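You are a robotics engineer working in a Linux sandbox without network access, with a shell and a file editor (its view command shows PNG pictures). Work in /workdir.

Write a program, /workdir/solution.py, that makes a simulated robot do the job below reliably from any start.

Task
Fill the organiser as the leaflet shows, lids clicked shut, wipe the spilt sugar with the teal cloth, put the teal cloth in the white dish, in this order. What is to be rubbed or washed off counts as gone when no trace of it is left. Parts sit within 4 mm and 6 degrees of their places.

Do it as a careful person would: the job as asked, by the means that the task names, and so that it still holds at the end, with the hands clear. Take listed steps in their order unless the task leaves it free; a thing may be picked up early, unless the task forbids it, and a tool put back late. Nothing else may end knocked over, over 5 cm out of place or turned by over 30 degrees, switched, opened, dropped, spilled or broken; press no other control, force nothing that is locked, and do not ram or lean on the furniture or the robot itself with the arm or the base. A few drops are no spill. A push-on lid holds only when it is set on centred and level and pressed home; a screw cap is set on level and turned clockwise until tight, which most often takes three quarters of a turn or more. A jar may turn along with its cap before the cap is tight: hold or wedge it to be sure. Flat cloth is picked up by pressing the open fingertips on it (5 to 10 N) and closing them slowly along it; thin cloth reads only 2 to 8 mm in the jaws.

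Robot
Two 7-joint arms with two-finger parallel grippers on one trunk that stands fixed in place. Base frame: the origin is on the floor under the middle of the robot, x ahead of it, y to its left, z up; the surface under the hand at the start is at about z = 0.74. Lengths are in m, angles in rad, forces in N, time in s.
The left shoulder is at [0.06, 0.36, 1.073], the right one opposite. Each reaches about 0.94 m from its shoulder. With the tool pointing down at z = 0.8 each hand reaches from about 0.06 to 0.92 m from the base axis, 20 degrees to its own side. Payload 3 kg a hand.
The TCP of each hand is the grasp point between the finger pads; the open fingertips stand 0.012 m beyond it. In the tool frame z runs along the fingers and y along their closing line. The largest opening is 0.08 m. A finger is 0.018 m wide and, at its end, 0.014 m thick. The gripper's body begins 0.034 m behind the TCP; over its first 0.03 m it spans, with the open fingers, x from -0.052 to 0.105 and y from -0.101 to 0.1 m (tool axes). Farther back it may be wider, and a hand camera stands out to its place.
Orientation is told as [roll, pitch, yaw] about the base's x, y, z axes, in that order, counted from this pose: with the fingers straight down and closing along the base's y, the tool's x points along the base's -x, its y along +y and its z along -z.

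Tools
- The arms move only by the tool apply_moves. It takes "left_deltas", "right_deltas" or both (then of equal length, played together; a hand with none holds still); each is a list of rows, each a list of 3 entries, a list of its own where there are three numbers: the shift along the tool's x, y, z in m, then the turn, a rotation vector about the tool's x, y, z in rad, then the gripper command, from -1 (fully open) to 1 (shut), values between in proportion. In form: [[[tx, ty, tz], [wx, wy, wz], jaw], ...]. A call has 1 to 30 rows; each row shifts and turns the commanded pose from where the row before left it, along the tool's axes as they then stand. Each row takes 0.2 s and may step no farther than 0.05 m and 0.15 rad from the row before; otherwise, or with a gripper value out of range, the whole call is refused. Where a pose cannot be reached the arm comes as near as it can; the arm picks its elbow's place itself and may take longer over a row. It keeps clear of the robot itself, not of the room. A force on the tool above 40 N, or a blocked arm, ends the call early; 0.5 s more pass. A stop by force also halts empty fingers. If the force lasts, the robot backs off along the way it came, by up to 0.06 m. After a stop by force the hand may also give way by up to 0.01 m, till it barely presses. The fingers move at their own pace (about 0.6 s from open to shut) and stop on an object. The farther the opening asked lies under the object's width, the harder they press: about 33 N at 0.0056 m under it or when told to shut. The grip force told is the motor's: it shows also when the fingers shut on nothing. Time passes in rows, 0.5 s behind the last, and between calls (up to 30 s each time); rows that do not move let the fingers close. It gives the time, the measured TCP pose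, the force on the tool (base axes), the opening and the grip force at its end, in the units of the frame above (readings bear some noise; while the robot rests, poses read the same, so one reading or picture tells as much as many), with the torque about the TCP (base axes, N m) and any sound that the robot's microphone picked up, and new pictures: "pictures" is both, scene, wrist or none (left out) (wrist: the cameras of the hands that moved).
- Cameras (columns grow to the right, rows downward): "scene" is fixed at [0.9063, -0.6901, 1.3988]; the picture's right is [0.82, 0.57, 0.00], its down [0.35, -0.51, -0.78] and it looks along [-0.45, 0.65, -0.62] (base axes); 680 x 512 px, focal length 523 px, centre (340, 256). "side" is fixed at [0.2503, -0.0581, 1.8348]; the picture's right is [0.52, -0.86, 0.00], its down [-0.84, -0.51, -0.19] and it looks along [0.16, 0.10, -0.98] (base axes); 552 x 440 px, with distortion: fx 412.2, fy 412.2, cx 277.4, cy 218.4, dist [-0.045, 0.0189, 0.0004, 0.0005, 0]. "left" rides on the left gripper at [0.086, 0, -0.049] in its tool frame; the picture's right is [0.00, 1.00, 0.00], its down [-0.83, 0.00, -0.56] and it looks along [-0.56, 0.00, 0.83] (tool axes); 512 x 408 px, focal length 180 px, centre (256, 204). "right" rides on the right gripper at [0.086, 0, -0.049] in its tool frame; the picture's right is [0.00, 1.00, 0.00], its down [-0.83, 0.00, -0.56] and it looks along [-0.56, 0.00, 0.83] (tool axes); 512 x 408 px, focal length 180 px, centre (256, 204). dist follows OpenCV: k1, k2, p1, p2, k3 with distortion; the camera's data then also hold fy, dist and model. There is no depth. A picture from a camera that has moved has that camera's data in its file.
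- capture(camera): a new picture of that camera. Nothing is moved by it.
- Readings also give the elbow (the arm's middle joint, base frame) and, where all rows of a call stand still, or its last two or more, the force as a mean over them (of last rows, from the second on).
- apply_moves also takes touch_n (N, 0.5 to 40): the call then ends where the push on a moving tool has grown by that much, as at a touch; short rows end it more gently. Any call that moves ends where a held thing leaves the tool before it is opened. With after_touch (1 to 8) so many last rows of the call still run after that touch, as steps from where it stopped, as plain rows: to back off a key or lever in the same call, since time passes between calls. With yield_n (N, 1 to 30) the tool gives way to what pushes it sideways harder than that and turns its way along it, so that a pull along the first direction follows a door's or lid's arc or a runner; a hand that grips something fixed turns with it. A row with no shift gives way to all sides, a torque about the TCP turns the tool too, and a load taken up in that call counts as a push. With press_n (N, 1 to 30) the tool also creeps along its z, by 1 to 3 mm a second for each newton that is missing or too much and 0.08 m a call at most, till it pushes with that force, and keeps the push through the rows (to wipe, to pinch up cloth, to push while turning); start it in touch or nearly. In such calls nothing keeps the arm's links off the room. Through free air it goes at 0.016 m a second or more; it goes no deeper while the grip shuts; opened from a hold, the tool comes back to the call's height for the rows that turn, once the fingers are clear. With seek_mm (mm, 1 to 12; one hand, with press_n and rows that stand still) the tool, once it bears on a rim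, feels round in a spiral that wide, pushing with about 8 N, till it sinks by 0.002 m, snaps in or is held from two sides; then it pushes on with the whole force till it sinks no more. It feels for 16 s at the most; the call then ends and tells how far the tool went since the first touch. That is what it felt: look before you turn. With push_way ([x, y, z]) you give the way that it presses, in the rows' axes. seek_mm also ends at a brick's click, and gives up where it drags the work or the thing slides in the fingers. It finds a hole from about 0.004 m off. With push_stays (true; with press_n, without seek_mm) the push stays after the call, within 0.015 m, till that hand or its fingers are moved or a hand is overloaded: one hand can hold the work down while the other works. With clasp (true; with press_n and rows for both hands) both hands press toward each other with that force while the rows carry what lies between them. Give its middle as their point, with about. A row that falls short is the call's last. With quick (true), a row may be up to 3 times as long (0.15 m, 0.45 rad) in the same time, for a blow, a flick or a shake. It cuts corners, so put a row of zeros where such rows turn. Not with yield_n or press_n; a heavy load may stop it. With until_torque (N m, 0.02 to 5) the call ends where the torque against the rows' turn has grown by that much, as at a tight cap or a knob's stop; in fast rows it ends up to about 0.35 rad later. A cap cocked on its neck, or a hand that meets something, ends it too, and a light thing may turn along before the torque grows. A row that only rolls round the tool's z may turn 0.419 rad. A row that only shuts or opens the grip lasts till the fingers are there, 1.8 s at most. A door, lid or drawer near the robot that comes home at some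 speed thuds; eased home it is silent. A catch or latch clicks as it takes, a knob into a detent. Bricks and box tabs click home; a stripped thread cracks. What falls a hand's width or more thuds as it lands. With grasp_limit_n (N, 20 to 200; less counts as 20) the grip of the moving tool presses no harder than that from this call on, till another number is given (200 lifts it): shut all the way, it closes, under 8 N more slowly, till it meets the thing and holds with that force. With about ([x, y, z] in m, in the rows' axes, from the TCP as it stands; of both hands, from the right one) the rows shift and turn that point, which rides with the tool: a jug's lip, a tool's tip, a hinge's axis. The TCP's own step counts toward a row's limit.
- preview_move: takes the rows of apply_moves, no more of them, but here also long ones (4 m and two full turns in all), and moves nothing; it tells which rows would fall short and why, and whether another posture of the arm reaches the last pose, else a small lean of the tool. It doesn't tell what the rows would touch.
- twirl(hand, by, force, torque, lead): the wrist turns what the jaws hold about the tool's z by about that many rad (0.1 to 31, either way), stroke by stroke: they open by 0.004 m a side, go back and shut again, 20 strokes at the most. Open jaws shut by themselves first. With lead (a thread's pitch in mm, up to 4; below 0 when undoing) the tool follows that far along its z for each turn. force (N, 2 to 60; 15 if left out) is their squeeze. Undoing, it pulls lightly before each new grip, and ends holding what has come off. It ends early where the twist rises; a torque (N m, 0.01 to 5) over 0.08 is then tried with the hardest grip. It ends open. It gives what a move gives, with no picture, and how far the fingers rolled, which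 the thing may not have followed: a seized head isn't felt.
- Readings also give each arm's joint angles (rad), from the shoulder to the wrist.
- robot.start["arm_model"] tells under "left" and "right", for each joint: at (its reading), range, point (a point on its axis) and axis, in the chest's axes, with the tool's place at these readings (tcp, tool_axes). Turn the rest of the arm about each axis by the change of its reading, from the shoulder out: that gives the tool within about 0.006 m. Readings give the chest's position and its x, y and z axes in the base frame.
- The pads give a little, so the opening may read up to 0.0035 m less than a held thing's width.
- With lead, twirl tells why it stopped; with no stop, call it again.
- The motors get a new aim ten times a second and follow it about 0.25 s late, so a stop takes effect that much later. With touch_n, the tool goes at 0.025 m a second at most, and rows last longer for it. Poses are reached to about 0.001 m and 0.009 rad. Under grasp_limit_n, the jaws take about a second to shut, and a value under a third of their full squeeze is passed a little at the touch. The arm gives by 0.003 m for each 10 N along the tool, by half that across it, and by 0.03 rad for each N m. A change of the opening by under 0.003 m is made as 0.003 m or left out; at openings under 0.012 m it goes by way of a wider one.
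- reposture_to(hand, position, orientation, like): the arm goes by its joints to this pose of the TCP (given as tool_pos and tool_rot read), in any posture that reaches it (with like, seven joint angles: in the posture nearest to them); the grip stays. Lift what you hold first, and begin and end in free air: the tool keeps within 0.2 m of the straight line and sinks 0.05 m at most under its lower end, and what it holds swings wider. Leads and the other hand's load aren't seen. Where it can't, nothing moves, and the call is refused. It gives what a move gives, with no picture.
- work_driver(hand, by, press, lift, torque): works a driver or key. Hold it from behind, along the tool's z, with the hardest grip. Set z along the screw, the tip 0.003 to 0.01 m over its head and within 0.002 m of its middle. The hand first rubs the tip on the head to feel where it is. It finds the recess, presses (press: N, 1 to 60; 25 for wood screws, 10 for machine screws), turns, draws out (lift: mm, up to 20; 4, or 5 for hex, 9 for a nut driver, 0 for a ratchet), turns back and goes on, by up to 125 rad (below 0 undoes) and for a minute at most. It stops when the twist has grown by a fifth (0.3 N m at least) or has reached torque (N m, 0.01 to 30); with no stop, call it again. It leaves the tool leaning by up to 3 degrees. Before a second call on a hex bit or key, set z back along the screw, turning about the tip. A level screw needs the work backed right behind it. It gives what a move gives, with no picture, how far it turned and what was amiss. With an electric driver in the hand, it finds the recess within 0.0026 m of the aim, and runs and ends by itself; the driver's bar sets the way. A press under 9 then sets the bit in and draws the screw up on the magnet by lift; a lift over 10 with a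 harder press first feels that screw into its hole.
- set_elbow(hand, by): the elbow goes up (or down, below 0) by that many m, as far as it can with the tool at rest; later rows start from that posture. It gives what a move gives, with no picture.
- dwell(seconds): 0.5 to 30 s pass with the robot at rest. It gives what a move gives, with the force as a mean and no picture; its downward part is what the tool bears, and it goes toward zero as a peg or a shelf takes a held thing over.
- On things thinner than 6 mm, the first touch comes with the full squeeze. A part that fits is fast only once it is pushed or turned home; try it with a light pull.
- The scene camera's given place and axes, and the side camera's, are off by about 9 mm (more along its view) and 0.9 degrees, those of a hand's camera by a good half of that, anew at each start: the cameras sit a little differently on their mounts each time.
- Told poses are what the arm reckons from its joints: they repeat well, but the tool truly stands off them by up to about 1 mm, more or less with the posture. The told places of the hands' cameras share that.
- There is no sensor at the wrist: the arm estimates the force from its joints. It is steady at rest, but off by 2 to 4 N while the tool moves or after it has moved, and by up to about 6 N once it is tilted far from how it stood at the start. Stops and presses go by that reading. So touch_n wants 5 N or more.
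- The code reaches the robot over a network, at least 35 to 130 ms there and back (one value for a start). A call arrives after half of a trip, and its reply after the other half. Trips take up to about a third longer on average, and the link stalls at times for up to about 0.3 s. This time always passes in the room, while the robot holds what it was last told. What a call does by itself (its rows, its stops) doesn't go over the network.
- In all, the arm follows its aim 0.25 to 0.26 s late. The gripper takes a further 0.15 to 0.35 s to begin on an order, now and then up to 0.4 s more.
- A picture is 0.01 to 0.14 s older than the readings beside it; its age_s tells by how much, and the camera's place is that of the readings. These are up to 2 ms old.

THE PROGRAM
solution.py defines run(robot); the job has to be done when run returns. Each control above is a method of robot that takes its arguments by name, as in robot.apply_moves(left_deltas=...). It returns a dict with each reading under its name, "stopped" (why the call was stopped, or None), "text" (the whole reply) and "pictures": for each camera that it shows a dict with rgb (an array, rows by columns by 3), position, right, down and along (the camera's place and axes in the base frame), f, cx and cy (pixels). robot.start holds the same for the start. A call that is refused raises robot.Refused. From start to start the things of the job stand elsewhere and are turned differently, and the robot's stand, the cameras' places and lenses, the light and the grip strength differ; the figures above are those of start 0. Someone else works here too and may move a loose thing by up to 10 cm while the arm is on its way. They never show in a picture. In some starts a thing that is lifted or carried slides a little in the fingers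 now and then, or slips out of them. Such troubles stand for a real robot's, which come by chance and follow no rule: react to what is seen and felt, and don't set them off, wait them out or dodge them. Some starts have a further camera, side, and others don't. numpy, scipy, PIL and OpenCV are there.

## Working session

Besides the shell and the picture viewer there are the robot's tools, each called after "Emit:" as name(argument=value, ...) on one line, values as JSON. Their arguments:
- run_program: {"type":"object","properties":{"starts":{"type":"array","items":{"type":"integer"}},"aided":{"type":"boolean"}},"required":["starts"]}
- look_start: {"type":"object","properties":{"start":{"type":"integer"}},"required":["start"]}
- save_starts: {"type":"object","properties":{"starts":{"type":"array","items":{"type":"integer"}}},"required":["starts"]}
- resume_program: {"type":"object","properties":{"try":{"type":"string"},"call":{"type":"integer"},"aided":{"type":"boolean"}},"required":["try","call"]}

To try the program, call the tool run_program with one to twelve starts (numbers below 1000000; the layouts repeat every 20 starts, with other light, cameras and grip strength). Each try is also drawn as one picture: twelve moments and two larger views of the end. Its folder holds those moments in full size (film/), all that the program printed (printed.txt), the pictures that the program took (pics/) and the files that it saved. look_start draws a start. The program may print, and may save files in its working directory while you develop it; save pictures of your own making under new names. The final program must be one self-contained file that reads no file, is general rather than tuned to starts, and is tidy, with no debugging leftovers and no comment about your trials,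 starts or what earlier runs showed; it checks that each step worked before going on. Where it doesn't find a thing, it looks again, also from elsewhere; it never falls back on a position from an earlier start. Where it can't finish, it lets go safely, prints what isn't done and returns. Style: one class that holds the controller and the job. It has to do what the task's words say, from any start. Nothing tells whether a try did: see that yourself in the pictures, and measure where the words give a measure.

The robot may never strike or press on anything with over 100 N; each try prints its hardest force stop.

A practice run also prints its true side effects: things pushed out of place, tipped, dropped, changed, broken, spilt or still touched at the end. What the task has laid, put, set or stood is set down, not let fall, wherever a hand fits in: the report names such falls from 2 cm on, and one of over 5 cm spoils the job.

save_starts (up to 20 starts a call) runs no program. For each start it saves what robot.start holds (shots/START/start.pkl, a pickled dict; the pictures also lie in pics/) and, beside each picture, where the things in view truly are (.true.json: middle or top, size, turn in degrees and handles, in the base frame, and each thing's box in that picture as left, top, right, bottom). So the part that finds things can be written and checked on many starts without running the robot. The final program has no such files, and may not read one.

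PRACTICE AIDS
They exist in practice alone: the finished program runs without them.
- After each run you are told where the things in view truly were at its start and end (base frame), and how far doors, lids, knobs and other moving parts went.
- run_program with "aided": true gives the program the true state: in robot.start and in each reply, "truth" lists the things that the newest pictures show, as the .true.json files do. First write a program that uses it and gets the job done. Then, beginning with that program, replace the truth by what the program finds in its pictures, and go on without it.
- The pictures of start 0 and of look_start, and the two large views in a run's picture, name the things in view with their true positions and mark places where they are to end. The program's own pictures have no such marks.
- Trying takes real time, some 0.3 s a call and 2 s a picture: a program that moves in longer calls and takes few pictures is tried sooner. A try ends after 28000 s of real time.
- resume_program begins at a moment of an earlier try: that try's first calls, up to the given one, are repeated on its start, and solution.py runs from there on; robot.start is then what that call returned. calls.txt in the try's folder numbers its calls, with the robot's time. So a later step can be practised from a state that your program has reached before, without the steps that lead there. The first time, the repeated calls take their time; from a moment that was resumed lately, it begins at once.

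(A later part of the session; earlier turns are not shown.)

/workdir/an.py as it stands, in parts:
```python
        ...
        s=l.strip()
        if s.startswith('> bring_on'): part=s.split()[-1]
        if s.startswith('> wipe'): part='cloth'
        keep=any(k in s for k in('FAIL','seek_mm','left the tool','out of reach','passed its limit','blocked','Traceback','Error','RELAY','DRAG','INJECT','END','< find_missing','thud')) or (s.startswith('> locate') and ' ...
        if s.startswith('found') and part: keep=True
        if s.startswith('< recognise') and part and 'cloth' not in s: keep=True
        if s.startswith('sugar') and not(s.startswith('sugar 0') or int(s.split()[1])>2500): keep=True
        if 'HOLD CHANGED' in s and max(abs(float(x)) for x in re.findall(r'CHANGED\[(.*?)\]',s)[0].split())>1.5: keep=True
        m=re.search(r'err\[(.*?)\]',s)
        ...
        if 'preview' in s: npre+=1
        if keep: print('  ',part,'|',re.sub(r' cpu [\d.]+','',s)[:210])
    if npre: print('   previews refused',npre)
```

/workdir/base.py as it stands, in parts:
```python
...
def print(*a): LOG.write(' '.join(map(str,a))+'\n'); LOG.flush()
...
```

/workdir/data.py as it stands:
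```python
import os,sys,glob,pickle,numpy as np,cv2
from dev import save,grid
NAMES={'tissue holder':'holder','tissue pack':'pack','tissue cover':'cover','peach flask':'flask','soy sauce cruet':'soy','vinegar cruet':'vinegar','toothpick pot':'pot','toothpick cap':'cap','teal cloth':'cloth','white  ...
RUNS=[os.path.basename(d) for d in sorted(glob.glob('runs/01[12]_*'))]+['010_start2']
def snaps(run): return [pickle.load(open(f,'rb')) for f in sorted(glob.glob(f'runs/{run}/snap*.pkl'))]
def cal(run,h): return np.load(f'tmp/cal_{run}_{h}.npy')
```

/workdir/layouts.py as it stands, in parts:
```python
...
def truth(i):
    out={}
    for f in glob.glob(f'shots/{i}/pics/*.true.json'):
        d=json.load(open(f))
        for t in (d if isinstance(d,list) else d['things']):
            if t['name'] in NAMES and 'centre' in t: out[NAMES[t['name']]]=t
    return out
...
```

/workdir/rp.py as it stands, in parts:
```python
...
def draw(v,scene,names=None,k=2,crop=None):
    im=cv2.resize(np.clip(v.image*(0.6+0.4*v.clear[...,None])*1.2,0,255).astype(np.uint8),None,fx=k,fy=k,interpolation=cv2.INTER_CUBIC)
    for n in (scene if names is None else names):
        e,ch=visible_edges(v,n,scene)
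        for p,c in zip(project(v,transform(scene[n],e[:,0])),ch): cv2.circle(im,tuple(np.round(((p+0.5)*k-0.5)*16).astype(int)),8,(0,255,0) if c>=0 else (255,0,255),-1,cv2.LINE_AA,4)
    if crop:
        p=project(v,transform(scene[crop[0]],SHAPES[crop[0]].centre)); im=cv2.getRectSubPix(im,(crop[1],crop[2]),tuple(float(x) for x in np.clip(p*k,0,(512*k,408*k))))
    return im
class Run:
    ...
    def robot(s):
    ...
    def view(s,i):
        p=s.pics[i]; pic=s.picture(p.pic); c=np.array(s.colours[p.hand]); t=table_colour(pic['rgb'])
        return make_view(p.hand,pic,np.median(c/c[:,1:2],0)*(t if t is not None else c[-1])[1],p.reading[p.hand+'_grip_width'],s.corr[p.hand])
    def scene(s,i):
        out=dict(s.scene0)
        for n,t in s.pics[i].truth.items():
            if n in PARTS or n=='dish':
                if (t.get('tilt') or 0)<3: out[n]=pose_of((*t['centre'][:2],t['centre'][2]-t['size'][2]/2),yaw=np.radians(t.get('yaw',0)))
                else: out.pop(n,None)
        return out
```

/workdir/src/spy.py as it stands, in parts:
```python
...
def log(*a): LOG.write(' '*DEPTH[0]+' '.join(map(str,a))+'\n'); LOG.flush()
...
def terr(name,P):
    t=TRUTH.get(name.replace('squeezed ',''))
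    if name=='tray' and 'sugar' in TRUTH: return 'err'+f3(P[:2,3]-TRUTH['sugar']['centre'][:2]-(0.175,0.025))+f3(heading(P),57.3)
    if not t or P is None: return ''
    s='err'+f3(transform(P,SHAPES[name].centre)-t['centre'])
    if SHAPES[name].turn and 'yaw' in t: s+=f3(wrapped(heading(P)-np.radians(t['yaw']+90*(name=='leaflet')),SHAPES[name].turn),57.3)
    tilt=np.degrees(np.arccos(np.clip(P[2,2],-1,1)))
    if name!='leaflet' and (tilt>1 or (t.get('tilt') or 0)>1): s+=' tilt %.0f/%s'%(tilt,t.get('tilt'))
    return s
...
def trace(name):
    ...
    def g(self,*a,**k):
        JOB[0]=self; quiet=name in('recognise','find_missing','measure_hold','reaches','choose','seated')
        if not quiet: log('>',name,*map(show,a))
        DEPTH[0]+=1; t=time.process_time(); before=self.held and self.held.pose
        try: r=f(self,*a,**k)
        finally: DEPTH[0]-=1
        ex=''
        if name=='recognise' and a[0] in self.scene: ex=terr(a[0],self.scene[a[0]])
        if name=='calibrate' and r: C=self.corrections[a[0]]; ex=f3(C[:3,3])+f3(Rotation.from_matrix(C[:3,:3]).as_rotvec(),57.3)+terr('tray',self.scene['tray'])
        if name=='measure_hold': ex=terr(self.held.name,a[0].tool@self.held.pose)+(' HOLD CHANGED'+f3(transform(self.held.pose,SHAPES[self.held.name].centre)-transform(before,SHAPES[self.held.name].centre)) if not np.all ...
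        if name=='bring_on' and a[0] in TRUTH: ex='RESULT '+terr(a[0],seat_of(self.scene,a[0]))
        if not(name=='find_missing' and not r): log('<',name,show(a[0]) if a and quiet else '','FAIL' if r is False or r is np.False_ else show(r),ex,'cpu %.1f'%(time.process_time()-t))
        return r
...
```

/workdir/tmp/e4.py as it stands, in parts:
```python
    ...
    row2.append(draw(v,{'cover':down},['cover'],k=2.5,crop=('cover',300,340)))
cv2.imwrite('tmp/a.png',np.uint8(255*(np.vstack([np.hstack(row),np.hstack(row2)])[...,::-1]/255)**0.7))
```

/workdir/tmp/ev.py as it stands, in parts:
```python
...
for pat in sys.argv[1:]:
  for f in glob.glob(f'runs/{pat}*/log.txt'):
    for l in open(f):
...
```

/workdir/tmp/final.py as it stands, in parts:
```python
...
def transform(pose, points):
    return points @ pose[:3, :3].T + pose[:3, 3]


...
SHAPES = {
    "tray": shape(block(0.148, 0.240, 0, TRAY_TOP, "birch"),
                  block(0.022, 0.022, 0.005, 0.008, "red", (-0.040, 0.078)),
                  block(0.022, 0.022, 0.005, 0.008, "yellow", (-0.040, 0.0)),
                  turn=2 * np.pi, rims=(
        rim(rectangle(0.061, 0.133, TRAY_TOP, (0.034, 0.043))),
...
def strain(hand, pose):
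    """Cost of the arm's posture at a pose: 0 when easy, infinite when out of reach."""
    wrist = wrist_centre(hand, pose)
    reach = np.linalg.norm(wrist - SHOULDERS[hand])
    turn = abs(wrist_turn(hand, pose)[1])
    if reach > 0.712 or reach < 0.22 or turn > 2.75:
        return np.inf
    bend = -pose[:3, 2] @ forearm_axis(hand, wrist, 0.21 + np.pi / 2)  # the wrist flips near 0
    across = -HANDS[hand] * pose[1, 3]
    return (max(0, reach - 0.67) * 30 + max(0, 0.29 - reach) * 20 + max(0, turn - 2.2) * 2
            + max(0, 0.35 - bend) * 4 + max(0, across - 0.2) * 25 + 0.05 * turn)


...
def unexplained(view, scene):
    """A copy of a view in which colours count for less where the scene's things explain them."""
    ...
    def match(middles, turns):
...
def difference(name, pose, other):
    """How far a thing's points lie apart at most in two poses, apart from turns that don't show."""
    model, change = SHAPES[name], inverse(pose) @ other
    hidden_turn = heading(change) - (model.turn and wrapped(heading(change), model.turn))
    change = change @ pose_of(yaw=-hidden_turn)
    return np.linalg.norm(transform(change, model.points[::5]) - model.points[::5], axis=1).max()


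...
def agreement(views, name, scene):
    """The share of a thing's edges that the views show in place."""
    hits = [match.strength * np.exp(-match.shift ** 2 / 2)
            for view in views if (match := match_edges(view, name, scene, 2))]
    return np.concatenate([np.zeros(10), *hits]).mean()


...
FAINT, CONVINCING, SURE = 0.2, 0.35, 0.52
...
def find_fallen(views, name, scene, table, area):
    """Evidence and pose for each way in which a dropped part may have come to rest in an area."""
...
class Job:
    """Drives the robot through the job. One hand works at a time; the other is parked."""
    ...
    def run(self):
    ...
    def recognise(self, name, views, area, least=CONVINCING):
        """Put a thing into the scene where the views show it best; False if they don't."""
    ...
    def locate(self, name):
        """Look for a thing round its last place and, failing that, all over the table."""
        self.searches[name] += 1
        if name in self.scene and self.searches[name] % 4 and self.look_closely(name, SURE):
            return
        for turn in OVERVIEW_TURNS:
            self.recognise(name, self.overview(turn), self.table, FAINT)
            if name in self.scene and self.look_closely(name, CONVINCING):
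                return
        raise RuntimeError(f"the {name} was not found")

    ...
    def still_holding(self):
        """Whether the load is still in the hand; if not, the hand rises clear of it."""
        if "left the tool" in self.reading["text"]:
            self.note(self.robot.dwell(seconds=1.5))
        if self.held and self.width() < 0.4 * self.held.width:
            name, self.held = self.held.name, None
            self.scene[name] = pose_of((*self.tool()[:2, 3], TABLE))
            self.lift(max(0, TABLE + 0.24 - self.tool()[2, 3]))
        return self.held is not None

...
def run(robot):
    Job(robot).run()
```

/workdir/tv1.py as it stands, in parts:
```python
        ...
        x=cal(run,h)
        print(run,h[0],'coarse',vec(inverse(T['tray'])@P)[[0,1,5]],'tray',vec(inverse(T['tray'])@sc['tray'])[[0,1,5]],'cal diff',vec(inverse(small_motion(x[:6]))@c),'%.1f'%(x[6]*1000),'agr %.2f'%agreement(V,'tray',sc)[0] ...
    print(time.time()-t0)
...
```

Emit:
run_program(starts=[0,1,3,6,7,8,9,11], aided=true)

```text
start 0: the program ran to its end; ended at 593 s after 260 calls; force stops 0; side effects: none; picture: runs/025_start0/film.png
truly, at the start (base frame, m): tissue holder middle [0.395, 0.191, 0.755], turned 170.0 degrees; tissue pack middle [0.327, 0.037, 0.763], turned 86.0 degrees; peach flask middle [0.59, -0.14, 0.8], turned -136.0 degrees; soy sauce cruet middle [0.375, -0.175, 0.783], turned -163.0 degrees; vinegar cruet middle [0.395, -0.026, 0.783], turned -53.0 degrees; toothpick pot middle [0.398, -0.328, 0.77], turned -118.0 degrees; tissue cover middle [0.623, 0.268, 0.762], turned 151.0 degrees; toothpick cap middle [0.302, -0.17, 0.752], turned -11.0 degrees; teal cloth middle [0.378, 0.341, 0.745], its own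 corners [[0.324, 0.393, 0.741], [0.322, 0.387, 0.744], [0.321, 0.385, 0.746], [0.329, 0.391, 0.749]], 28% lying open; spilt sugar middle [0.395, 0.0, 0.74], turned 90.0 degrees; white dish top [0.542, -0.348, 0.743], turned 88.0 degrees; white dish middle [0.542, -0.348, 0.748], turned -92.0 degrees; leaflet middle [0.855, -0.086, 0.873], turned -95.0 degrees
truly, at the end (base frame, m): tissue holder middle [0.592, 0.072, 0.773], turned 95.0 degrees; tissue pack middle [0.327, 0.037, 0.763], turned 86.0 degrees; peach flask middle [0.59, -0.14, 0.8], turned -136.0 degrees; soy sauce cruet middle [0.375, -0.175, 0.783], turned -163.0 degrees; vinegar cruet middle [0.395, -0.026, 0.783], turned -53.0 degrees; toothpick pot middle [0.398, -0.328, 0.77], turned -118.0 degrees; tissue cover middle [0.623, 0.268, 0.762], turned 151.0 degrees; toothpick cap middle [0.302, -0.17, 0.752], turned -11.0 degrees; teal cloth middle [0.378, 0.341, 0.745], its own corners [[0.324, 0.393, 0.741], [0.322, 0.387, 0.744], [0.321, 0.385, 0.746], [0.329, 0.391, 0.749]], 28% lying open; spilt sugar middle [0.395, 0.0, 0.74], turned 90.0 degrees; white dish top [0.542, -0.348, 0.743], turned 88.0 degrees; brush comb middle [0.46, -0.815, 0.751], turned -90.0 degrees
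Stopped: the holder would not go into its place.
Not done: fit the holder.
Not done: fit the pack.
Not done: fit the cover.
Not done: fit the flask.
Not done: fit the soy.
Not done: fit the vinegar.
Not done: fit the pot.
Not done: fit the cap.
Not done: wipe up the sugar.
Not done: put the cloth in the dish.

start 1: the program ran to its end; ended at 1251 s after 609 calls; force stops 0; side effects: none; picture: runs/025_start1/film.png
truly, at the start (base frame, m): tissue holder middle [0.741, 0.265, 0.755], turned -33.0 degrees; tissue pack middle [0.517, -0.146, 0.763], turned 110.0 degrees; peach flask middle [0.517, 0.07, 0.8], turned 98.0 degrees; soy sauce cruet middle [0.468, -0.514, 0.783], turned 83.0 degrees; vinegar cruet middle [0.635, -0.26, 0.783], turned 96.0 degrees; toothpick pot middle [0.541, -0.404, 0.77], turned -152.0 degrees; tissue cover middle [0.616, 0.125, 0.762], turned -94.0 degrees; toothpick cap middle [0.439, -0.162, 0.752], turned 25.0 degrees; teal cloth middle [0.478, 0.241, 0.745], its own corners [[0.424, 0.293, 0.741], [0.421, 0.287, 0.744], [0.421, 0.286, 0.746], [0.429, 0.291, 0.749]], 28% lying open; spilt sugar middle [0.495, -0.1, 0.74], turned 90.0 degrees; white dish top [0.678, -0.415, 0.743], turned 87.0 degrees; white dish middle [0.678, -0.415, 0.748], turned -93.0 degrees
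truly, at the end (base frame, m): tissue holder middle [0.705, -0.031, 0.761], turned -90.0 degrees; tissue pack middle [0.705, -0.031, 0.773], turned 90.0 degrees; peach flask middle [0.703, -0.151, 0.806], turned -39.0 degrees; soy sauce cruet middle [0.63, 0.002, 0.789], turned 101.0 degrees; vinegar cruet middle [0.631, -0.075, 0.789], turned 126.0 degrees; toothpick pot middle [0.63, -0.153, 0.776], turned 162.0 degrees; tissue cover middle [0.705, -0.031, 0.784], turned -90.0 degrees; toothpick cap middle [0.63, -0.153, 0.802], turned -15.0 degrees; teal cloth middle [0.682, -0.416, 0.752], its own corners [[0.749, -0.405, 0.745], [0.753, -0.408, 0.748], [0.751, -0.406, 0.75], [0.747, -0.416, 0.753]], 26% lying open; spilt sugar middle [0.495, -0.1, 0.74], turned 90.0 degrees; white dish top [0.677, -0.417, 0.743], turned 87.0 degrees

start 3: the program ran to its end; ended at 1018 s after 506 calls; force stops 0; side effects: none; picture: runs/025_start3/film.png
truly, at the start (base frame, m): tissue holder middle [0.577, 0.107, 0.755], turned 6.0 degrees; tissue pack middle [0.395, 0.049, 0.763], turned -65.0 degrees; peach flask middle [0.408, -0.137, 0.8], turned -153.0 degrees; soy sauce cruet middle [0.54, -0.263, 0.783], turned 137.0 degrees; vinegar cruet middle [0.435, -0.273, 0.783], turned -103.0 degrees; toothpick pot middle [0.303, -0.349, 0.77], turned 57.0 degrees; tissue cover middle [0.579, 0.211, 0.762], turned -165.0 degrees; toothpick cap middle [0.316, -0.253, 0.752], turned -118.0 degrees; teal cloth middle [0.328, 0.241, 0.745], its own corners [[0.274, 0.293, 0.741], [0.271, 0.287, 0.744], [0.271, 0.286, 0.746], [0.279, 0.291, 0.749]], 28% lying open; spilt sugar middle [0.345, -0.1, 0.74], turned 90.0 degrees; white dish top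 [0.48, -0.416, 0.743], turned 81.0 degrees; white dish middle [0.48, -0.416, 0.748], turned -99.0 degrees; leaflet middle [0.793, -0.01, 0.873], turned -90.0 degrees
truly, at the end (base frame, m): tissue holder middle [0.555, -0.032, 0.761], turned 90.0 degrees; tissue pack middle [0.554, -0.031, 0.773], turned -90.0 degrees; peach flask middle [0.554, -0.153, 0.806], turned -153.0 degrees; soy sauce cruet middle [0.48, 0.004, 0.789], turned 118.0 degrees; vinegar cruet middle [0.481, -0.075, 0.789], turned -72.0 degrees; toothpick pot middle [0.48, -0.154, 0.777], turned -63.0 degrees; tissue cover middle [0.555, -0.032, 0.784], turned -90.0 degrees; toothpick cap middle [0.48, -0.154, 0.803], turned -134.0 degrees; teal cloth middle [0.472, -0.417, 0.767], its own corners [[0.427, -0.398, 0.745], [0.425, -0.391, 0.745], [0.42, -0.391, 0.749], [0.427, -0.385, 0.755]], 14% lying open; spilt sugar middle [0.345, -0.1, 0.74], turned 90.0 degrees; white dish top [0.48, -0.416, 0.743], turned 81.0 degrees; white dish middle [0.48, -0.416, 0.748], turned -99.0 degrees

start 6: the program ran to its end; ended at 751 s after 315 calls; force stops 3, the hardest at 40 N; side effects: none; picture: runs/025_start6/film.png
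truly, at the start (base frame, m): tissue holder middle [0.8, 0.066, 0.755], turned -28.0 degrees; tissue pack middle [0.579, -0.055, 0.763], turned 26.0 degrees; peach flask middle [0.553, -0.428, 0.8], turned -62.0 degrees; soy sauce cruet middle [0.6, 0.029, 0.783], turned 105.0 degrees; vinegar cruet middle [0.59, -0.349, 0.783], turned -105.0 degrees; toothpick pot middle [0.495, -0.556, 0.77], turned -143.0 degrees; tissue cover middle [0.65, 0.162, 0.762], turned -87.0 degrees; toothpick cap middle [0.53, -0.147, 0.752], turned 131.0 degrees; teal cloth middle [0.528, 0.191, 0.745], its own corners [[0.474, 0.243, 0.741], [0.472, 0.237, 0.744], [0.471, 0.235, 0.746], [0.479, 0.241, 0.749]], 28% lying open; spilt sugar middle [0.545, -0.15, 0.74], turned 90.0 degrees; white dish top [0.761, -0.44, 0.743], turned 79.0 degrees
truly, at the end (base frame, m): tissue holder middle [0.753, -0.082, 0.761], turned -90.0 degrees; tissue pack middle [0.755, -0.084, 0.785], turned 90.0 degrees; peach flask middle [0.553, -0.428, 0.8], turned -62.0 degrees; soy sauce cruet middle [0.6, 0.029, 0.783], turned 105.0 degrees; vinegar cruet middle [0.59, -0.349, 0.783], turned -105.0 degrees; toothpick pot middle [0.495, -0.556, 0.77], turned -143.0 degrees; tissue cover middle [0.65, 0.162, 0.762], turned -87.0 degrees; toothpick cap middle [0.53, -0.147, 0.752], turned 131.0 degrees; teal cloth middle [0.528, 0.191, 0.745], its own corners [[0.474, 0.243, 0.741], [0.472, 0.237, 0.744], [0.471, 0.235, 0.746], [0.479, 0.241, 0.749]], 28% lying open; spilt sugar middle [0.545, -0.15, 0.74], turned 90.0 degrees; white dish top [0.761, -0.44, 0.743], turned 79.0 degrees
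Stopped: the pack would not go into its place.
Not done: fit the pack.
Not done: fit the cover.
Not done: fit the flask.
Not done: fit the soy.
Not done: fit the vinegar.
Not done: fit the pot.
Not done: fit the cap.
Not done: wipe up the sugar.
Not done: put the cloth in the dish.

start 7: the program ran to its end; ended at 773 s after 402 calls; force stops 0; side effects: none; picture: runs/025_start7/film.png
truly, at the start (base frame, m): tissue holder middle [0.741, 0.189, 0.755], turned -73.0 degrees; tissue pack middle [0.475, 0.114, 0.763], turned 113.0 degrees; peach flask middle [0.55, -0.016, 0.8], turned 125.0 degrees; soy sauce cruet middle [0.459, -0.067, 0.783], turned 76.0 degrees; vinegar cruet middle [0.454, -0.17, 0.783], turned 115.0 degrees; toothpick pot middle [0.487, -0.335, 0.77], turned 22.0 degrees; tissue cover middle [0.619, 0.18, 0.762], turned -113.0 degrees; toothpick cap middle [0.445, 0.004, 0.752], turned -28.0 degrees; teal cloth middle [0.478, 0.291, 0.745], its own corners [[0.424, 0.343, 0.741], [0.421, 0.337, 0.744], [0.421, 0.336, 0.746], [0.429, 0.341, 0.749]], 28% lying open; spilt sugar middle [0.495, -0.05, 0.74], turned 90.0 degrees; white dish top [0.648, -0.296, 0.743], turned -89.0 degrees; white dish middle [0.648, -0.296, 0.748], turned 91.0 degrees
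truly, at the end (base frame, m): tissue holder middle [0.705, 0.019, 0.761], turned -90.0 degrees; tissue pack middle [0.705, 0.02, 0.773], turned 90.0 degrees; peach flask middle [0.705, -0.101, 0.806], turned 125.0 degrees; soy sauce cruet middle [0.631, 0.054, 0.789], turned 76.0 degrees; vinegar cruet middle [0.63, -0.026, 0.789], turned 115.0 degrees; toothpick pot middle [0.631, -0.103, 0.777], turned -48.0 degrees; tissue cover middle [0.705, 0.019, 0.784], turned -90.0 degrees; toothpick cap middle [0.631, -0.103, 0.802], turned 2.0 degrees; teal cloth middle [0.637, -0.293, 0.763], its own corners [[0.583, -0.315, 0.745], [0.583, -0.317, 0.747], [0.581, -0.318, 0.75], [0.583, -0.31, 0.75]], 18% lying open; spilt sugar middle [0.495, -0.05, 0.74], turned 90.0 degrees; white dish top [0.648, -0.296, 0.743], turned -89.0 degrees

start 8: the program ran to its end; ended at 857 s after 428 calls; force stops 0; side effects: none; picture: runs/025_start8/film.png
truly, at the start (base frame, m): tissue holder middle [0.701, 0.21, 0.755], turned 34.0 degrees; tissue pack middle [0.438, 0.121, 0.763], turned 105.0 degrees; peach flask middle [0.355, -0.231, 0.8], turned 113.0 degrees; soy sauce cruet middle [0.429, -0.009, 0.783], turned 26.0 degrees; vinegar cruet middle [0.349, 0.036, 0.783], turned 153.0 degrees; toothpick pot middle [0.351, -0.079, 0.77], turned -152.0 degrees; tissue cover middle [0.549, 0.29, 0.762], turned -97.0 degrees; toothpick cap middle [0.505, -0.331, 0.752], turned 131.0 degrees; teal cloth middle [0.378, 0.291, 0.745], its own corners [[0.324, 0.343, 0.741], [0.322, 0.337, 0.744], [0.321, 0.335, 0.746], [0.329, 0.341, 0.749]], 28% lying open; spilt sugar middle [0.395, -0.05, 0.74], turned 90.0 degrees; white dish top [0.631, -0.247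, 0.743], turned 90.0 degrees; white dish middle [0.631, -0.247, 0.748], turned -90.0 degrees; leaflet middle [0.84, -0.087, 0.873], turned -92.0 degrees
truly, at the end (base frame, m): tissue holder middle [0.605, 0.018, 0.761], turned 90.0 degrees; tissue pack middle [0.605, 0.017, 0.773], turned 90.0 degrees; peach flask middle [0.604, -0.102, 0.806], turned 113.0 degrees; soy sauce cruet middle [0.53, 0.053, 0.789], turned 155.0 degrees; vinegar cruet middle [0.529, -0.025, 0.789], turned 8.0 degrees; toothpick pot middle [0.531, -0.103, 0.777], turned -173.0 degrees; tissue cover middle [0.605, 0.018, 0.784], turned -90.0 degrees; toothpick cap middle [0.531, -0.103, 0.802], turned -139.0 degrees; teal cloth middle [0.631, -0.251, 0.761], its own corners [[0.621, -0.293, 0.745], [0.591, -0.297, 0.745], [0.59, -0.297, 0.747], [0.59, -0.291, 0.749]], 18% lying open; spilt sugar middle [0.395, -0.05, 0.74], turned 90.0 degrees; white dish top [0.631, -0.247, 0.743], turned 90.0 degrees

start 9: the program ran to its end; ended at 2322 s after 919 calls; force stops 0; side effects: none; picture: runs/025_start9/film.png
truly, at the start (base frame, m): tissue holder middle [0.732, 0.207, 0.755], turned -133.0 degrees; tissue pack middle [0.465, 0.015, 0.763], turned 128.0 degrees; peach flask middle [0.529, -0.129, 0.8], turned -145.0 degrees; soy sauce cruet middle [0.562, -0.039, 0.783], turned -123.0 degrees; vinegar cruet middle [0.525, -0.415, 0.783], turned -44.0 degrees; toothpick pot middle [0.509, -0.312, 0.77], turned -90.0 degrees; tissue cover middle [0.606, 0.231, 0.762], turned -88.0 degrees; toothpick cap middle [0.427, -0.222, 0.752], turned -36.0 degrees; teal cloth middle [0.478, 0.291, 0.745], its own corners [[0.424, 0.343, 0.741], [0.422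, 0.337, 0.744], [0.421, 0.335, 0.746], [0.429, 0.341, 0.749]], 28% lying open; spilt sugar middle [0.495, -0.05, 0.74], turned 90.0 degrees; white dish top [0.697, -0.312, 0.743], turned -148.0 degrees; white dish middle [0.697, -0.312, 0.748], turned 32.0 degrees; leaflet middle [0.932, 0.078, 0.873], turned -91.0 degrees
truly, at the end (base frame, m): tissue holder middle [0.704, 0.018, 0.761], turned 90.0 degrees; tissue pack middle [0.705, 0.019, 0.773], turned 90.0 degrees; peach flask middle [0.705, -0.102, 0.806], turned -146.0 degrees; soy sauce cruet middle [0.631, 0.053, 0.789], turned -158.0 degrees; vinegar cruet middle [0.63, -0.024, 0.789], turned -14.0 degrees; toothpick pot middle [0.629, -0.103, 0.777], turned -159.0 degrees; tissue cover middle [0.704, 0.018, 0.784], turned -90.0 degrees; toothpick cap middle [0.479, -0.141, 0.752], turned 7.0 degrees; teal cloth middle [0.478, 0.291, 0.745], its own corners [[0.424, 0.343, 0.741], [0.422, 0.337, 0.744], [0.421, 0.335, 0.746], [0.429, 0.341, 0.749]], 28% lying open; spilt sugar middle [0.495, -0.05, 0.74], turned 90.0 degrees; white dish top [0.697, -0.312, 0.743], turned -148.0 degrees
Stopped: the cap would not go into its place.
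Not done: fit the cap.
Not done: wipe up the sugar.
Not done: put the cloth in the dish.

start 11: the program ran to its end; ended at 1335 s after 648 calls; force stops 0; side effects: none; picture: runs/025_start11/film.png
truly, at the start (base frame, m): tissue holder middle [0.731, 0.144, 0.755], turned 47.0 degrees; tissue pack middle [0.462, 0.072, 0.763], turned 108.0 degrees; peach flask middle [0.536, -0.177, 0.8], turned -124.0 degrees; soy sauce cruet middle [0.568, -0.001, 0.783], turned 53.0 degrees; vinegar cruet middle [0.632, -0.231, 0.783], turned -63.0 degrees; toothpick pot middle [0.482, -0.327, 0.77], turned 79.0 degrees; tissue cover middle [0.681, 0.339, 0.762], turned -69.0 degrees; toothpick cap middle [0.41, -0.2, 0.752], turned -45.0 degrees; teal cloth middle [0.478, 0.241, 0.745], its own corners [[0.424, 0.293, 0.741], [0.421, 0.287, 0.744], [0.421, 0.286, 0.746], [0.429, 0.291, 0.749]], 28% lying open; spilt sugar middle [0.495, -0.1, 0.74], turned 90.0 degrees; white dish top [0.663, -0.461, 0.743], turned 98.0 degrees; white dish middle [0.663, -0.461, 0.748], turned -82.0 degrees
truly, at the end (base frame, m): tissue holder middle [0.704, -0.031, 0.761], turned 90.0 degrees; tissue pack middle [0.705, -0.03, 0.773], turned -90.0 degrees; peach flask middle [0.705, -0.152, 0.806], turned -124.0 degrees; soy sauce cruet middle [0.63, 0.004, 0.789], turned 52.0 degrees; vinegar cruet middle [0.63, -0.075, 0.789], turned -63.0 degrees; toothpick pot middle [0.631, -0.152, 0.777], turned -131.0 degrees; tissue cover middle [0.704, -0.031, 0.784], turned -90.0 degrees; toothpick cap middle [0.631, -0.152, 0.802], turned -75.0 degrees; teal cloth middle [0.661, -0.462, 0.768], its own corners [[0.681, -0.411, 0.745], [0.673, -0.415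, 0.745], [0.671, -0.415, 0.746], [0.673, -0.407, 0.762]], 14% lying open; spilt sugar middle [0.495, -0.1, 0.74], turned 90.0 degrees; white dish top [0.663, -0.461, 0.743], turned 98.0 degrees
```

```bash
cd /workdir && cat > an2.py <<'EOF'
# compact story of a run: an2.py RUN [part] [max lines]
import sys,glob,re
d=glob.glob(f'runs/{sys.argv[1]}')[0]; want=sys.argv[2] if len(sys.argv)>2 else ''; n=int(sys.argv[3]) if len(sys.argv)>3 else 40
part=''; call=''; pic=''; out=[]
for l in open(d+'/log.txt'):
    s=l.strip()
    if m:=re.match(r'#(\d+)',s): call=m[1]
    if m:=re.search(r'pic (\d+)',s): pic=m[1]
    if s.startswith(('> bring_on','> press_home')): part=s.split()[-1]
    if s.startswith('> wipe'): part='cloth'
    if want not in('','-') and part!=want: continue
    s=re.sub(r' cpu [\d.]+','',s)
    if s.startswith('found'): f=s; continue
    if s.startswith('< recognise') and 'cloth' not in s and part: s=f+' '+s.split(' ',3)[3]
    elif s.startswith('< choose'): s=s.split(' ',3)[3]
    elif s.startswith('#') and any(k in s for k in('seek_mm','left the tool','out of reach','passed its limit','blocked','thud','force')): s=re.sub(r'.*? t [\d.]+ ','',s)
    elif 'HOLD CHANGED' in s and max(abs(float(x)) for x in re.findall(r'CHANGED\[(.*?)\]',s)[0].split())>1.5: pass
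    elif not(s.startswith(('INJECT','MOVED','END','sugar','Traceback')) or 'FAIL' in s and 'look_closely' not in s or s.startswith('< find_missing')): continue
    if part or want=='': out.append(f'{call}/{pic} {s[:170]}')
print('\n'.join(out[:n])); print(len(out),'lines')
EOF
python an2.py 025_start0 holder 24;  python an2.py 025_start6 pack 45; python an2.py 025_start9 cap 40
```

```text
42/17 plan(('holder', 'right', 6) seat c0.2 170/0>90/0 [603.7 68.0 777.5]) 
56/20 INJECT holder moving at [603.4 67.8 899.7]
57/20 < set_down  FAIL 
65/24 found holder 0.90 next 0.37 [593.0 71.7 762.6] True err[1.0 -0.2 -10.4][-0.3] tilt 166/0
65/24 None 
65/24 None 
65/24 plan(('holder', 'drag', 0) DRAG c9.2 90/0>90/0 [653.0 71.8 791.6]) 
78/28 found holder 0.92 next 0.54 [593.3 71.4 762.4] True err[1.3 -0.6 -10.5][-0.3] tilt 164/0
78/28 None 
78/28 None 
78/28 plan(('holder', 'drag', 4) DRAG c9.5 90/0>90/0 [593.3 131.4 791.6]) 
91/32 found holder 0.92 next 0.14 [593.2 71.6 763.1] True err[1.2 -0.4 -9.9][-0.4] tilt 164/0
91/32 None 
91/32 None 
91/32 plan(('holder', 'drag', 5) DRAG c9.6 90/0>90/0 [570.3 127.1 792.2]) 
113/40 found holder 0.82 next 0.59 [591.9 72.5 770.8] True err[-0.5 0.5 -2.2][-0.2]
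121/44 found holder 0.92 next 0.38 [594.8 72.8 761.8] True err[2.8 0.8 -11.2][-0.4] tilt 165/0
121/44 None 
121/44 None 
121/44 plan(('holder', 'drag', 15) DRAG c9.5 -60/0>-60/0 [650.2 49.8 790.8]) 
134/48 found holder 0.92 next 0.50 [594.7 72.8 762.1] True err[2.7 0.8 -10.9][-0.3] tilt 165/0
134/48 None 
134/48 None 
134/48 plan(('holder', 'drag', 1) DRAG c9.6 -60/0>-60/0 [650.1 95.7 791.1]) 
52 lines
63/22 plan(('pack', 'right', 5) seat c0.4 26/0>90/0 [753.9 -81.7 792.0]) 
77/25 INJECT pack moving at [753.6 -81.7 930.0]
78/25 < set_down  FAIL 
89/29 found pack 1.08 next 0.14 [756.9 -79.7 785.0] True err[-0.1 1.3 0.0][0.1] tilt 45/44
89/29 None 
89/29 None 
90/29 plan(('pack', 'drag', 0) DRAG c9.6 150/27>150/27 [816.9 -79.7 830.1]) 
108/33 found pack 1.09 next 0.09 [757.2 -79.6 784.8] True err[0.2 1.4 -0.2][0.1] tilt 43/42
108/33 None 
108/33 None 
110/33 plan(('pack', 'drag', 1) DRAG c10.4 60/-27>60/-27 [812.6 -56.6 829.9]) 
125/37 found pack 1.08 next 0.12 [755.7 -78.9 784.0] True err[-0.3 1.1 -1.0][0.1] tilt 49/49
125/37 None 
125/37 None 
125/37 plan(('pack', 'drag', 15) DRAG c10.7 150/27>150/27 [811.2 -101.9 828.9]) 
148/45 found pack 1.00 next 0.15 [755.9 -82.1 783.0] True err[0.9 0.9 -2.0][0.4] tilt 46/51
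156/49 found pack 1.17 next 0.08 [754.7 -80.9 784.7] True err[-0.3 2.1 -0.3][-0.3] tilt 50/51
156/49 None 
156/49 None 
158/49 plan(('pack', 'drag', 5) DRAG c10.9 60/0>60/0 [731.8 -25.5 826.7]) 
164/49 [748.7 -67.7 826.7] [0.3 0.0 60.3] F [0.1 0.3 1.0] w 0.0 q3 -0.22 STOP ['stopped in row 5 (right hand): the force on the tool passed its limit at 40 N (the readings are f
173/53 found pack 1.06 next 0.08 [756.4 -79.2 784.1] True err[0.4 0.8 -0.9][0.1] tilt 47/47
173/53 None 
173/53 None 
173/53 plan(('pack', 'drag', 4) DRAG c11.3 60/0>60/0 [756.4 -19.2 826.2]) 
178/53 [755.7 -64.2 827.1] [0.1 0.2 59.8] F [0.3 -1.0 2.2] w 0.0 q3 -0.22 STOP ['stopped in row 5 (right hand): the force on the tool passed its limit at 40 N (the readings are 
187/57 found pack 1.08 next 0.12 [755.9 -78.9 784.1] True err[-0.1 1.1 -0.9][0.1] tilt 49/49
187/57 None 
187/57 None 
187/57 plan(('pack', 'drag', 3) DRAG c12.1 150/27>150/27 [778.9 -23.5 829.0]) 
202/61 found pack 1.08 next 0.10 [754.1 -79.7 784.2] True err[0.1 0.3 -0.8][0.2] tilt 50/50
202/61 None 
202/61 None 
202/61 plan(('pack', 'drag', 7) DRAG c12.3 60/0>60/0 [698.7 -56.8 826.2]) 
226/69 found pack 0.82 next 0.16 [755.3 -78.6 783.5] True err[0.3 1.4 -1.5][0.1] tilt 52/45
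234/73 found pack 1.17 next 0.09 [754.3 -77.7 784.9] True err[-0.7 2.3 -0.1][-0.2] tilt 44/45
234/73 None 
234/73 None 
234/73 plan(('pack', 'drag', 2) DRAG c11.5 -30/-27>-30/-27 [796.7 -35.2 830.0]) 
248/77 found pack 1.14 next 0.11 [755.4 -77.5 784.8] True err[-0.6 2.5 -0.2][-0.2] tilt 48/49
248/77 None 
248/77 None 
251/77 plan(('pack', 'drag', 6) DRAG c11.3 60/0>60/0 [713.0 -35.1 826.9]) 
257/77 [749.9 -72.6 827.3] [0.0 0.1 59.9] F [1.3 -0.8 0.7] w 0.0 q3 0.38 STOP ['stopped in row 3 (right hand): the force on the tool passed its limit at 40 N (the readings are f
266/81 found pack 1.06 next 0.09 [755.9 -78.9 783.8] True err[-0.1 1.1 -1.2][0.1] tilt 47/47
56 lines
434/129 plan(('cap', 'left', 7) seat c1.2 -120/9>-150/9 [629.2 -103.2 809.6]) 
448/132 INJECT cap moving at [611.2 -114.3 957.7]
449/132 < set_down  FAIL 
457/136 found cap 0.34 next 0.28 [494.8 -86.6 752.0] FAIL err[217.2 -103.3 -11.0] tilt 0/122
474/144 found cap 0.92 next 0.34 [413.3 -38.2 756.6] True err[19.3 -27.2 -6.4] tilt 0/122
483/148 found cap 0.89 next 0.38 [413.0 -37.2 756.5] True err[19.0 -26.2 -6.4] tilt 8/122
485/148 plan(('cap', 'right', 8) seat c0.8 111/11>140/18 [628.8 -102.2 810.5]) 
493/150 MOVED cap [0.394, -0.011, 0.763] [0.413, -0.038, 0.752] 180
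499/152 [631.9 -102.8 829.6] [0.0 18.2 140.4] F [-0.2 2.1 5.7] w 0.0339 q3 0.39  ['the right tool went since the first touch: [0.0004, 0.0007, 0.0]']
504/153 [631.9 -102.1 829.6] [-0.2 17.8 140.1] F [-0.5 -1.3 6.3] w 0.0339 q3 0.38  ['the right tool went since the first touch: [-0.0002, 0.0011, -0.0001]']
509/154 [631.1 -102.8 829.6] [0.1 18.4 138.8] F [0.8 -1.0 5.9] w 0.0339 q3 0.36  ['the right tool went since the first touch: [-0.0005, 0.0003, 0.0]']
510/154 < set_down  FAIL 
522/158 found cap 0.82 next 0.33 [478.4 21.2 756.6] True err[-0.6 0.2 4.7] tilt 7/180
522/158 plan(('cap', 'right', 7) seat c0.8 141/2>200/9 [629.1 -103.1 809.6]) 
536/162 [631.8 -102.9 829.9] [0.0 8.7 -160.0] F [1.9 1.6 5.8] w 0.0339 q3 0.48  ['the right tool went since the first touch: [0.0006, 0.0006, -0.0003]']
541/163 [631.2 -102.3 830.0] [-0.2 8.6 -160.8] F [0.9 0.4 3.0] w 0.0339 q3 0.50  ['the right tool went since the first touch: [0.0004, 0.0004, 0.0]']
546/164 [631.6 -103.1 830.0] [0.0 8.5 -160.1] F [0.5 2.9 6.3] w 0.0339 q3 0.51  ['the right tool went since the first touch: [0.0005, 0.0001, 0.0]']
547/164 < set_down  FAIL 
559/168 found cap 0.81 next 0.34 [478.8 20.6 756.7] True err[-0.2 0.6 4.7] tilt 8/180
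560/168 plan(('cap', 'left', 8) seat c0.9 -135/22>-140/18 [628.8 -103.6 810.5]) 
574/172 [629.6 -105.4 829.3] [0.3 19.2 -140.3] F [-1.7 0.4 8.3] w 0.0339 q3 0.11  ['the left tool went since the first touch: [-0.0008, -0.0005, -0.0012]']
579/173 [633.8 -107.9 829.5] [0.1 14.4 -140.7] F [-1.0 -1.7 7.9] w 0.0339 q3 0.17  ['the left tool went since the first touch: [0.002, -0.0037, -0.0008]']
584/174 [628.3 -106.4 829.8] [0.8 11.5 -140.7] F [0.2 -3.2 6.4] w 0.0339 q3 0.21  ['the left tool went since the first touch: [-0.0035, -0.0023, -0.0004]']
585/174 < set_down  FAIL 
605/182 found cap 1.00 next 0.35 [480.6 -140.6 756.8] True err[-0.4 0.4 4.8] tilt 0/180
613/186 found cap 0.88 next 0.43 [480.6 -140.3 756.7] True err[-0.5 0.6 4.6] tilt 8/180
614/186 plan(('cap', 'left', 9) seat c1.1 -135/31>-140/27 [628.4 -103.9 811.1]) 
629/190 [630.2 -104.7 830.1] [0.3 27.0 -140.2] F [-0.5 -1.5 7.2] w 0.0342 q3 -0.02  ['the left tool went since the first touch: [-0.0002, 0.0003, -0.0003]']
634/191 [629.5 -103.7 829.9] [0.2 27.1 -139.8] F [-0.8 0.0 6.3] w 0.0342 q3 -0.01  ['the left tool went since the first touch: [-0.0004, 0.0008, -0.0001]']
639/192 [631.7 -104.8 830.1] [0.1 27.0 -139.4] F [-1.0 2.8 5.8] w 0.0342 q3 0.01  ['the left tool went since the first touch: [0.0014, -0.0002, -0.0001]']
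640/192 < set_down  FAIL 
651/196 found cap 0.84 next 0.34 [479.5 -140.9 756.9] True err[-0.5 -0.8 5.0] tilt 7/180
651/196 plan(('cap', 'left', 3) seat c1.1 7/-21>20/-27 [628.1 -103.5 811.1]) 
665/200 [630.2 -104.1 829.3] [-0.4 -26.9 21.1] F [-0.6 -0.3 7.3] w 0.0339 q3 -0.27  ['the left tool went since the first touch: [0.0007, 0.0003, -0.0009]']
670/201 [631.1 -104.2 829.0] [-0.1 -26.9 20.0] F [-3.1 0.8 7.1] w 0.0339 q3 -0.27  ['the left tool went since the first touch: [0.0012, 0.0001, -0.0003]']
675/202 [630.8 -104.1 829.1] [-0.5 -27.0 20.2] F [-3.5 2.0 8.1] w 0.0339 q3 -0.28  ['the left tool went since the first touch: [0.0014, 0.0004, -0.0001]']
676/202 < set_down  FAIL 
687/206 found cap 0.82 next 0.35 [537.9 -181.0 756.9] True err[-1.1 0.0 4.9] tilt 9/180
687/206 plan(('cap', 'left', 4) seat c1.3 -22/-9>-0/-18 [628.6 -102.9 810.5]) 
701/210 [631.8 -103.9 829.8] [0.0 -16.9 1.1] F [-2.3 0.8 7.6] w 0.0339 q3 0.02  ['the left tool went since the first touch: [-0.0003, 0.0001, -0.0009]']
77 lines
```

```bash
cd /workdir && cat > tmp/ff.py <<'EOF'
# ff.py RUN:name:lastpic[:n] ...   replay a search for a fallen part
exec(open('rp.py').read())
ims=[]
for arg in sys.argv[1:]:
    run,name,last,*n=arg.split(':'); last=int(last); idx=range(last+1-int(n[0] if n else 4),last+1)
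    R=Run(run.replace('_','_start')); sc=R.scene(last); sc.pop(name,None); V=[R.view(i) for i in idx]; t=R.pics[last].truth[name]
    j=Job(R.robot()); j.scene=sc; j.table=R.table; j.searches[name]=1
    c=np.array(t['centre'])[:2]+(0.03,-0.02); area=c+np.array([[-1],[1]])*(SHAPES[name].radius+0.16)
    t0=time.process_time()
    found=sorted(find_fallen([unexplained(v,sc) for v in V],name,sc,R.table,area),key=lambda e:-e[0]); dt=time.process_time()-t0
    print(arg,'truth',t['centre'],t.get('tilt'),t.get('yaw'),'%.1fs'%dt); shown=[]
    for s,P in found:
        if len(shown)<int(os.environ.get('N',3)) and all(difference(name,P,Q)>0.003 for Q in shown):
            shown.append(P); print('    %.2f'%s,'agr %.2f'%agreement(V,name,{**sc,name:P}),(transform(P,SHAPES[name].centre)-t['centre'])*1000,'tilt %.0f'%np.degrees(np.arccos(np.clip(P[2,2],-1,1))))
    if j.recognise(name,V,area,FAINT):
        P=j.scene[name]; print('  ->',(transform(P,SHAPES[name].centre)-t['centre'])*1000,'tilt %.0f'%np.degrees(np.arccos(np.clip(P[2,2],-1,1))))
        k=int(np.clip(0.17/SHAPES[name].radius,2,6))
        ims.append(np.hstack([draw(v,j.scene,[name],k,(name,300,300)) for v in (V*4)[:4]]))
if ims: cv2.imwrite('tmp/a.png',np.vstack(ims)[...,::-1])
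EOF
python tmp/ff.py 025_0:holder:24 025_9:cap:158 025_6:pack:29
```

```text
025_0:holder:24 truth [0.592, 0.072, 0.773] 0 95.0 2.6s
    0.90 agr 0.61 [  0.96  -0.23 -10.39] tilt 166
    0.74 agr 0.45 [-0.42  0.2  -2.76] tilt 0
    0.69 agr 0.46 [-2.51  1.91 -9.89] tilt 7
  -> [  0.98  -0.21 -10.33] tilt 166
025_9:cap:158 truth [0.479, 0.021, 0.752] 180 -95.0 1.7s
    0.82 agr 0.66 [-0.63  0.25  4.64] tilt 7
    0.79 agr 0.62 [-0.25  0.21  0.  ] tilt 180
    0.79 agr 0.60 [-0.14  0.4   0.  ] tilt 0
  -> [-0.65  0.23  4.72] tilt 8
025_6:pack:29 truth [0.757, -0.081, 0.785] 44 90.0 1.7s
    0.81 agr 0.53 [ 0.38  1.16 -1.41] tilt 48
    0.40 agr 0.35 [ 191.64 -217.06   95.97] tilt 89
    0.39 agr 0.35 [ 191.49 -217.06   96.07] tilt 91
  -> [ 0.38  1.16 -1.41] tilt 48
```

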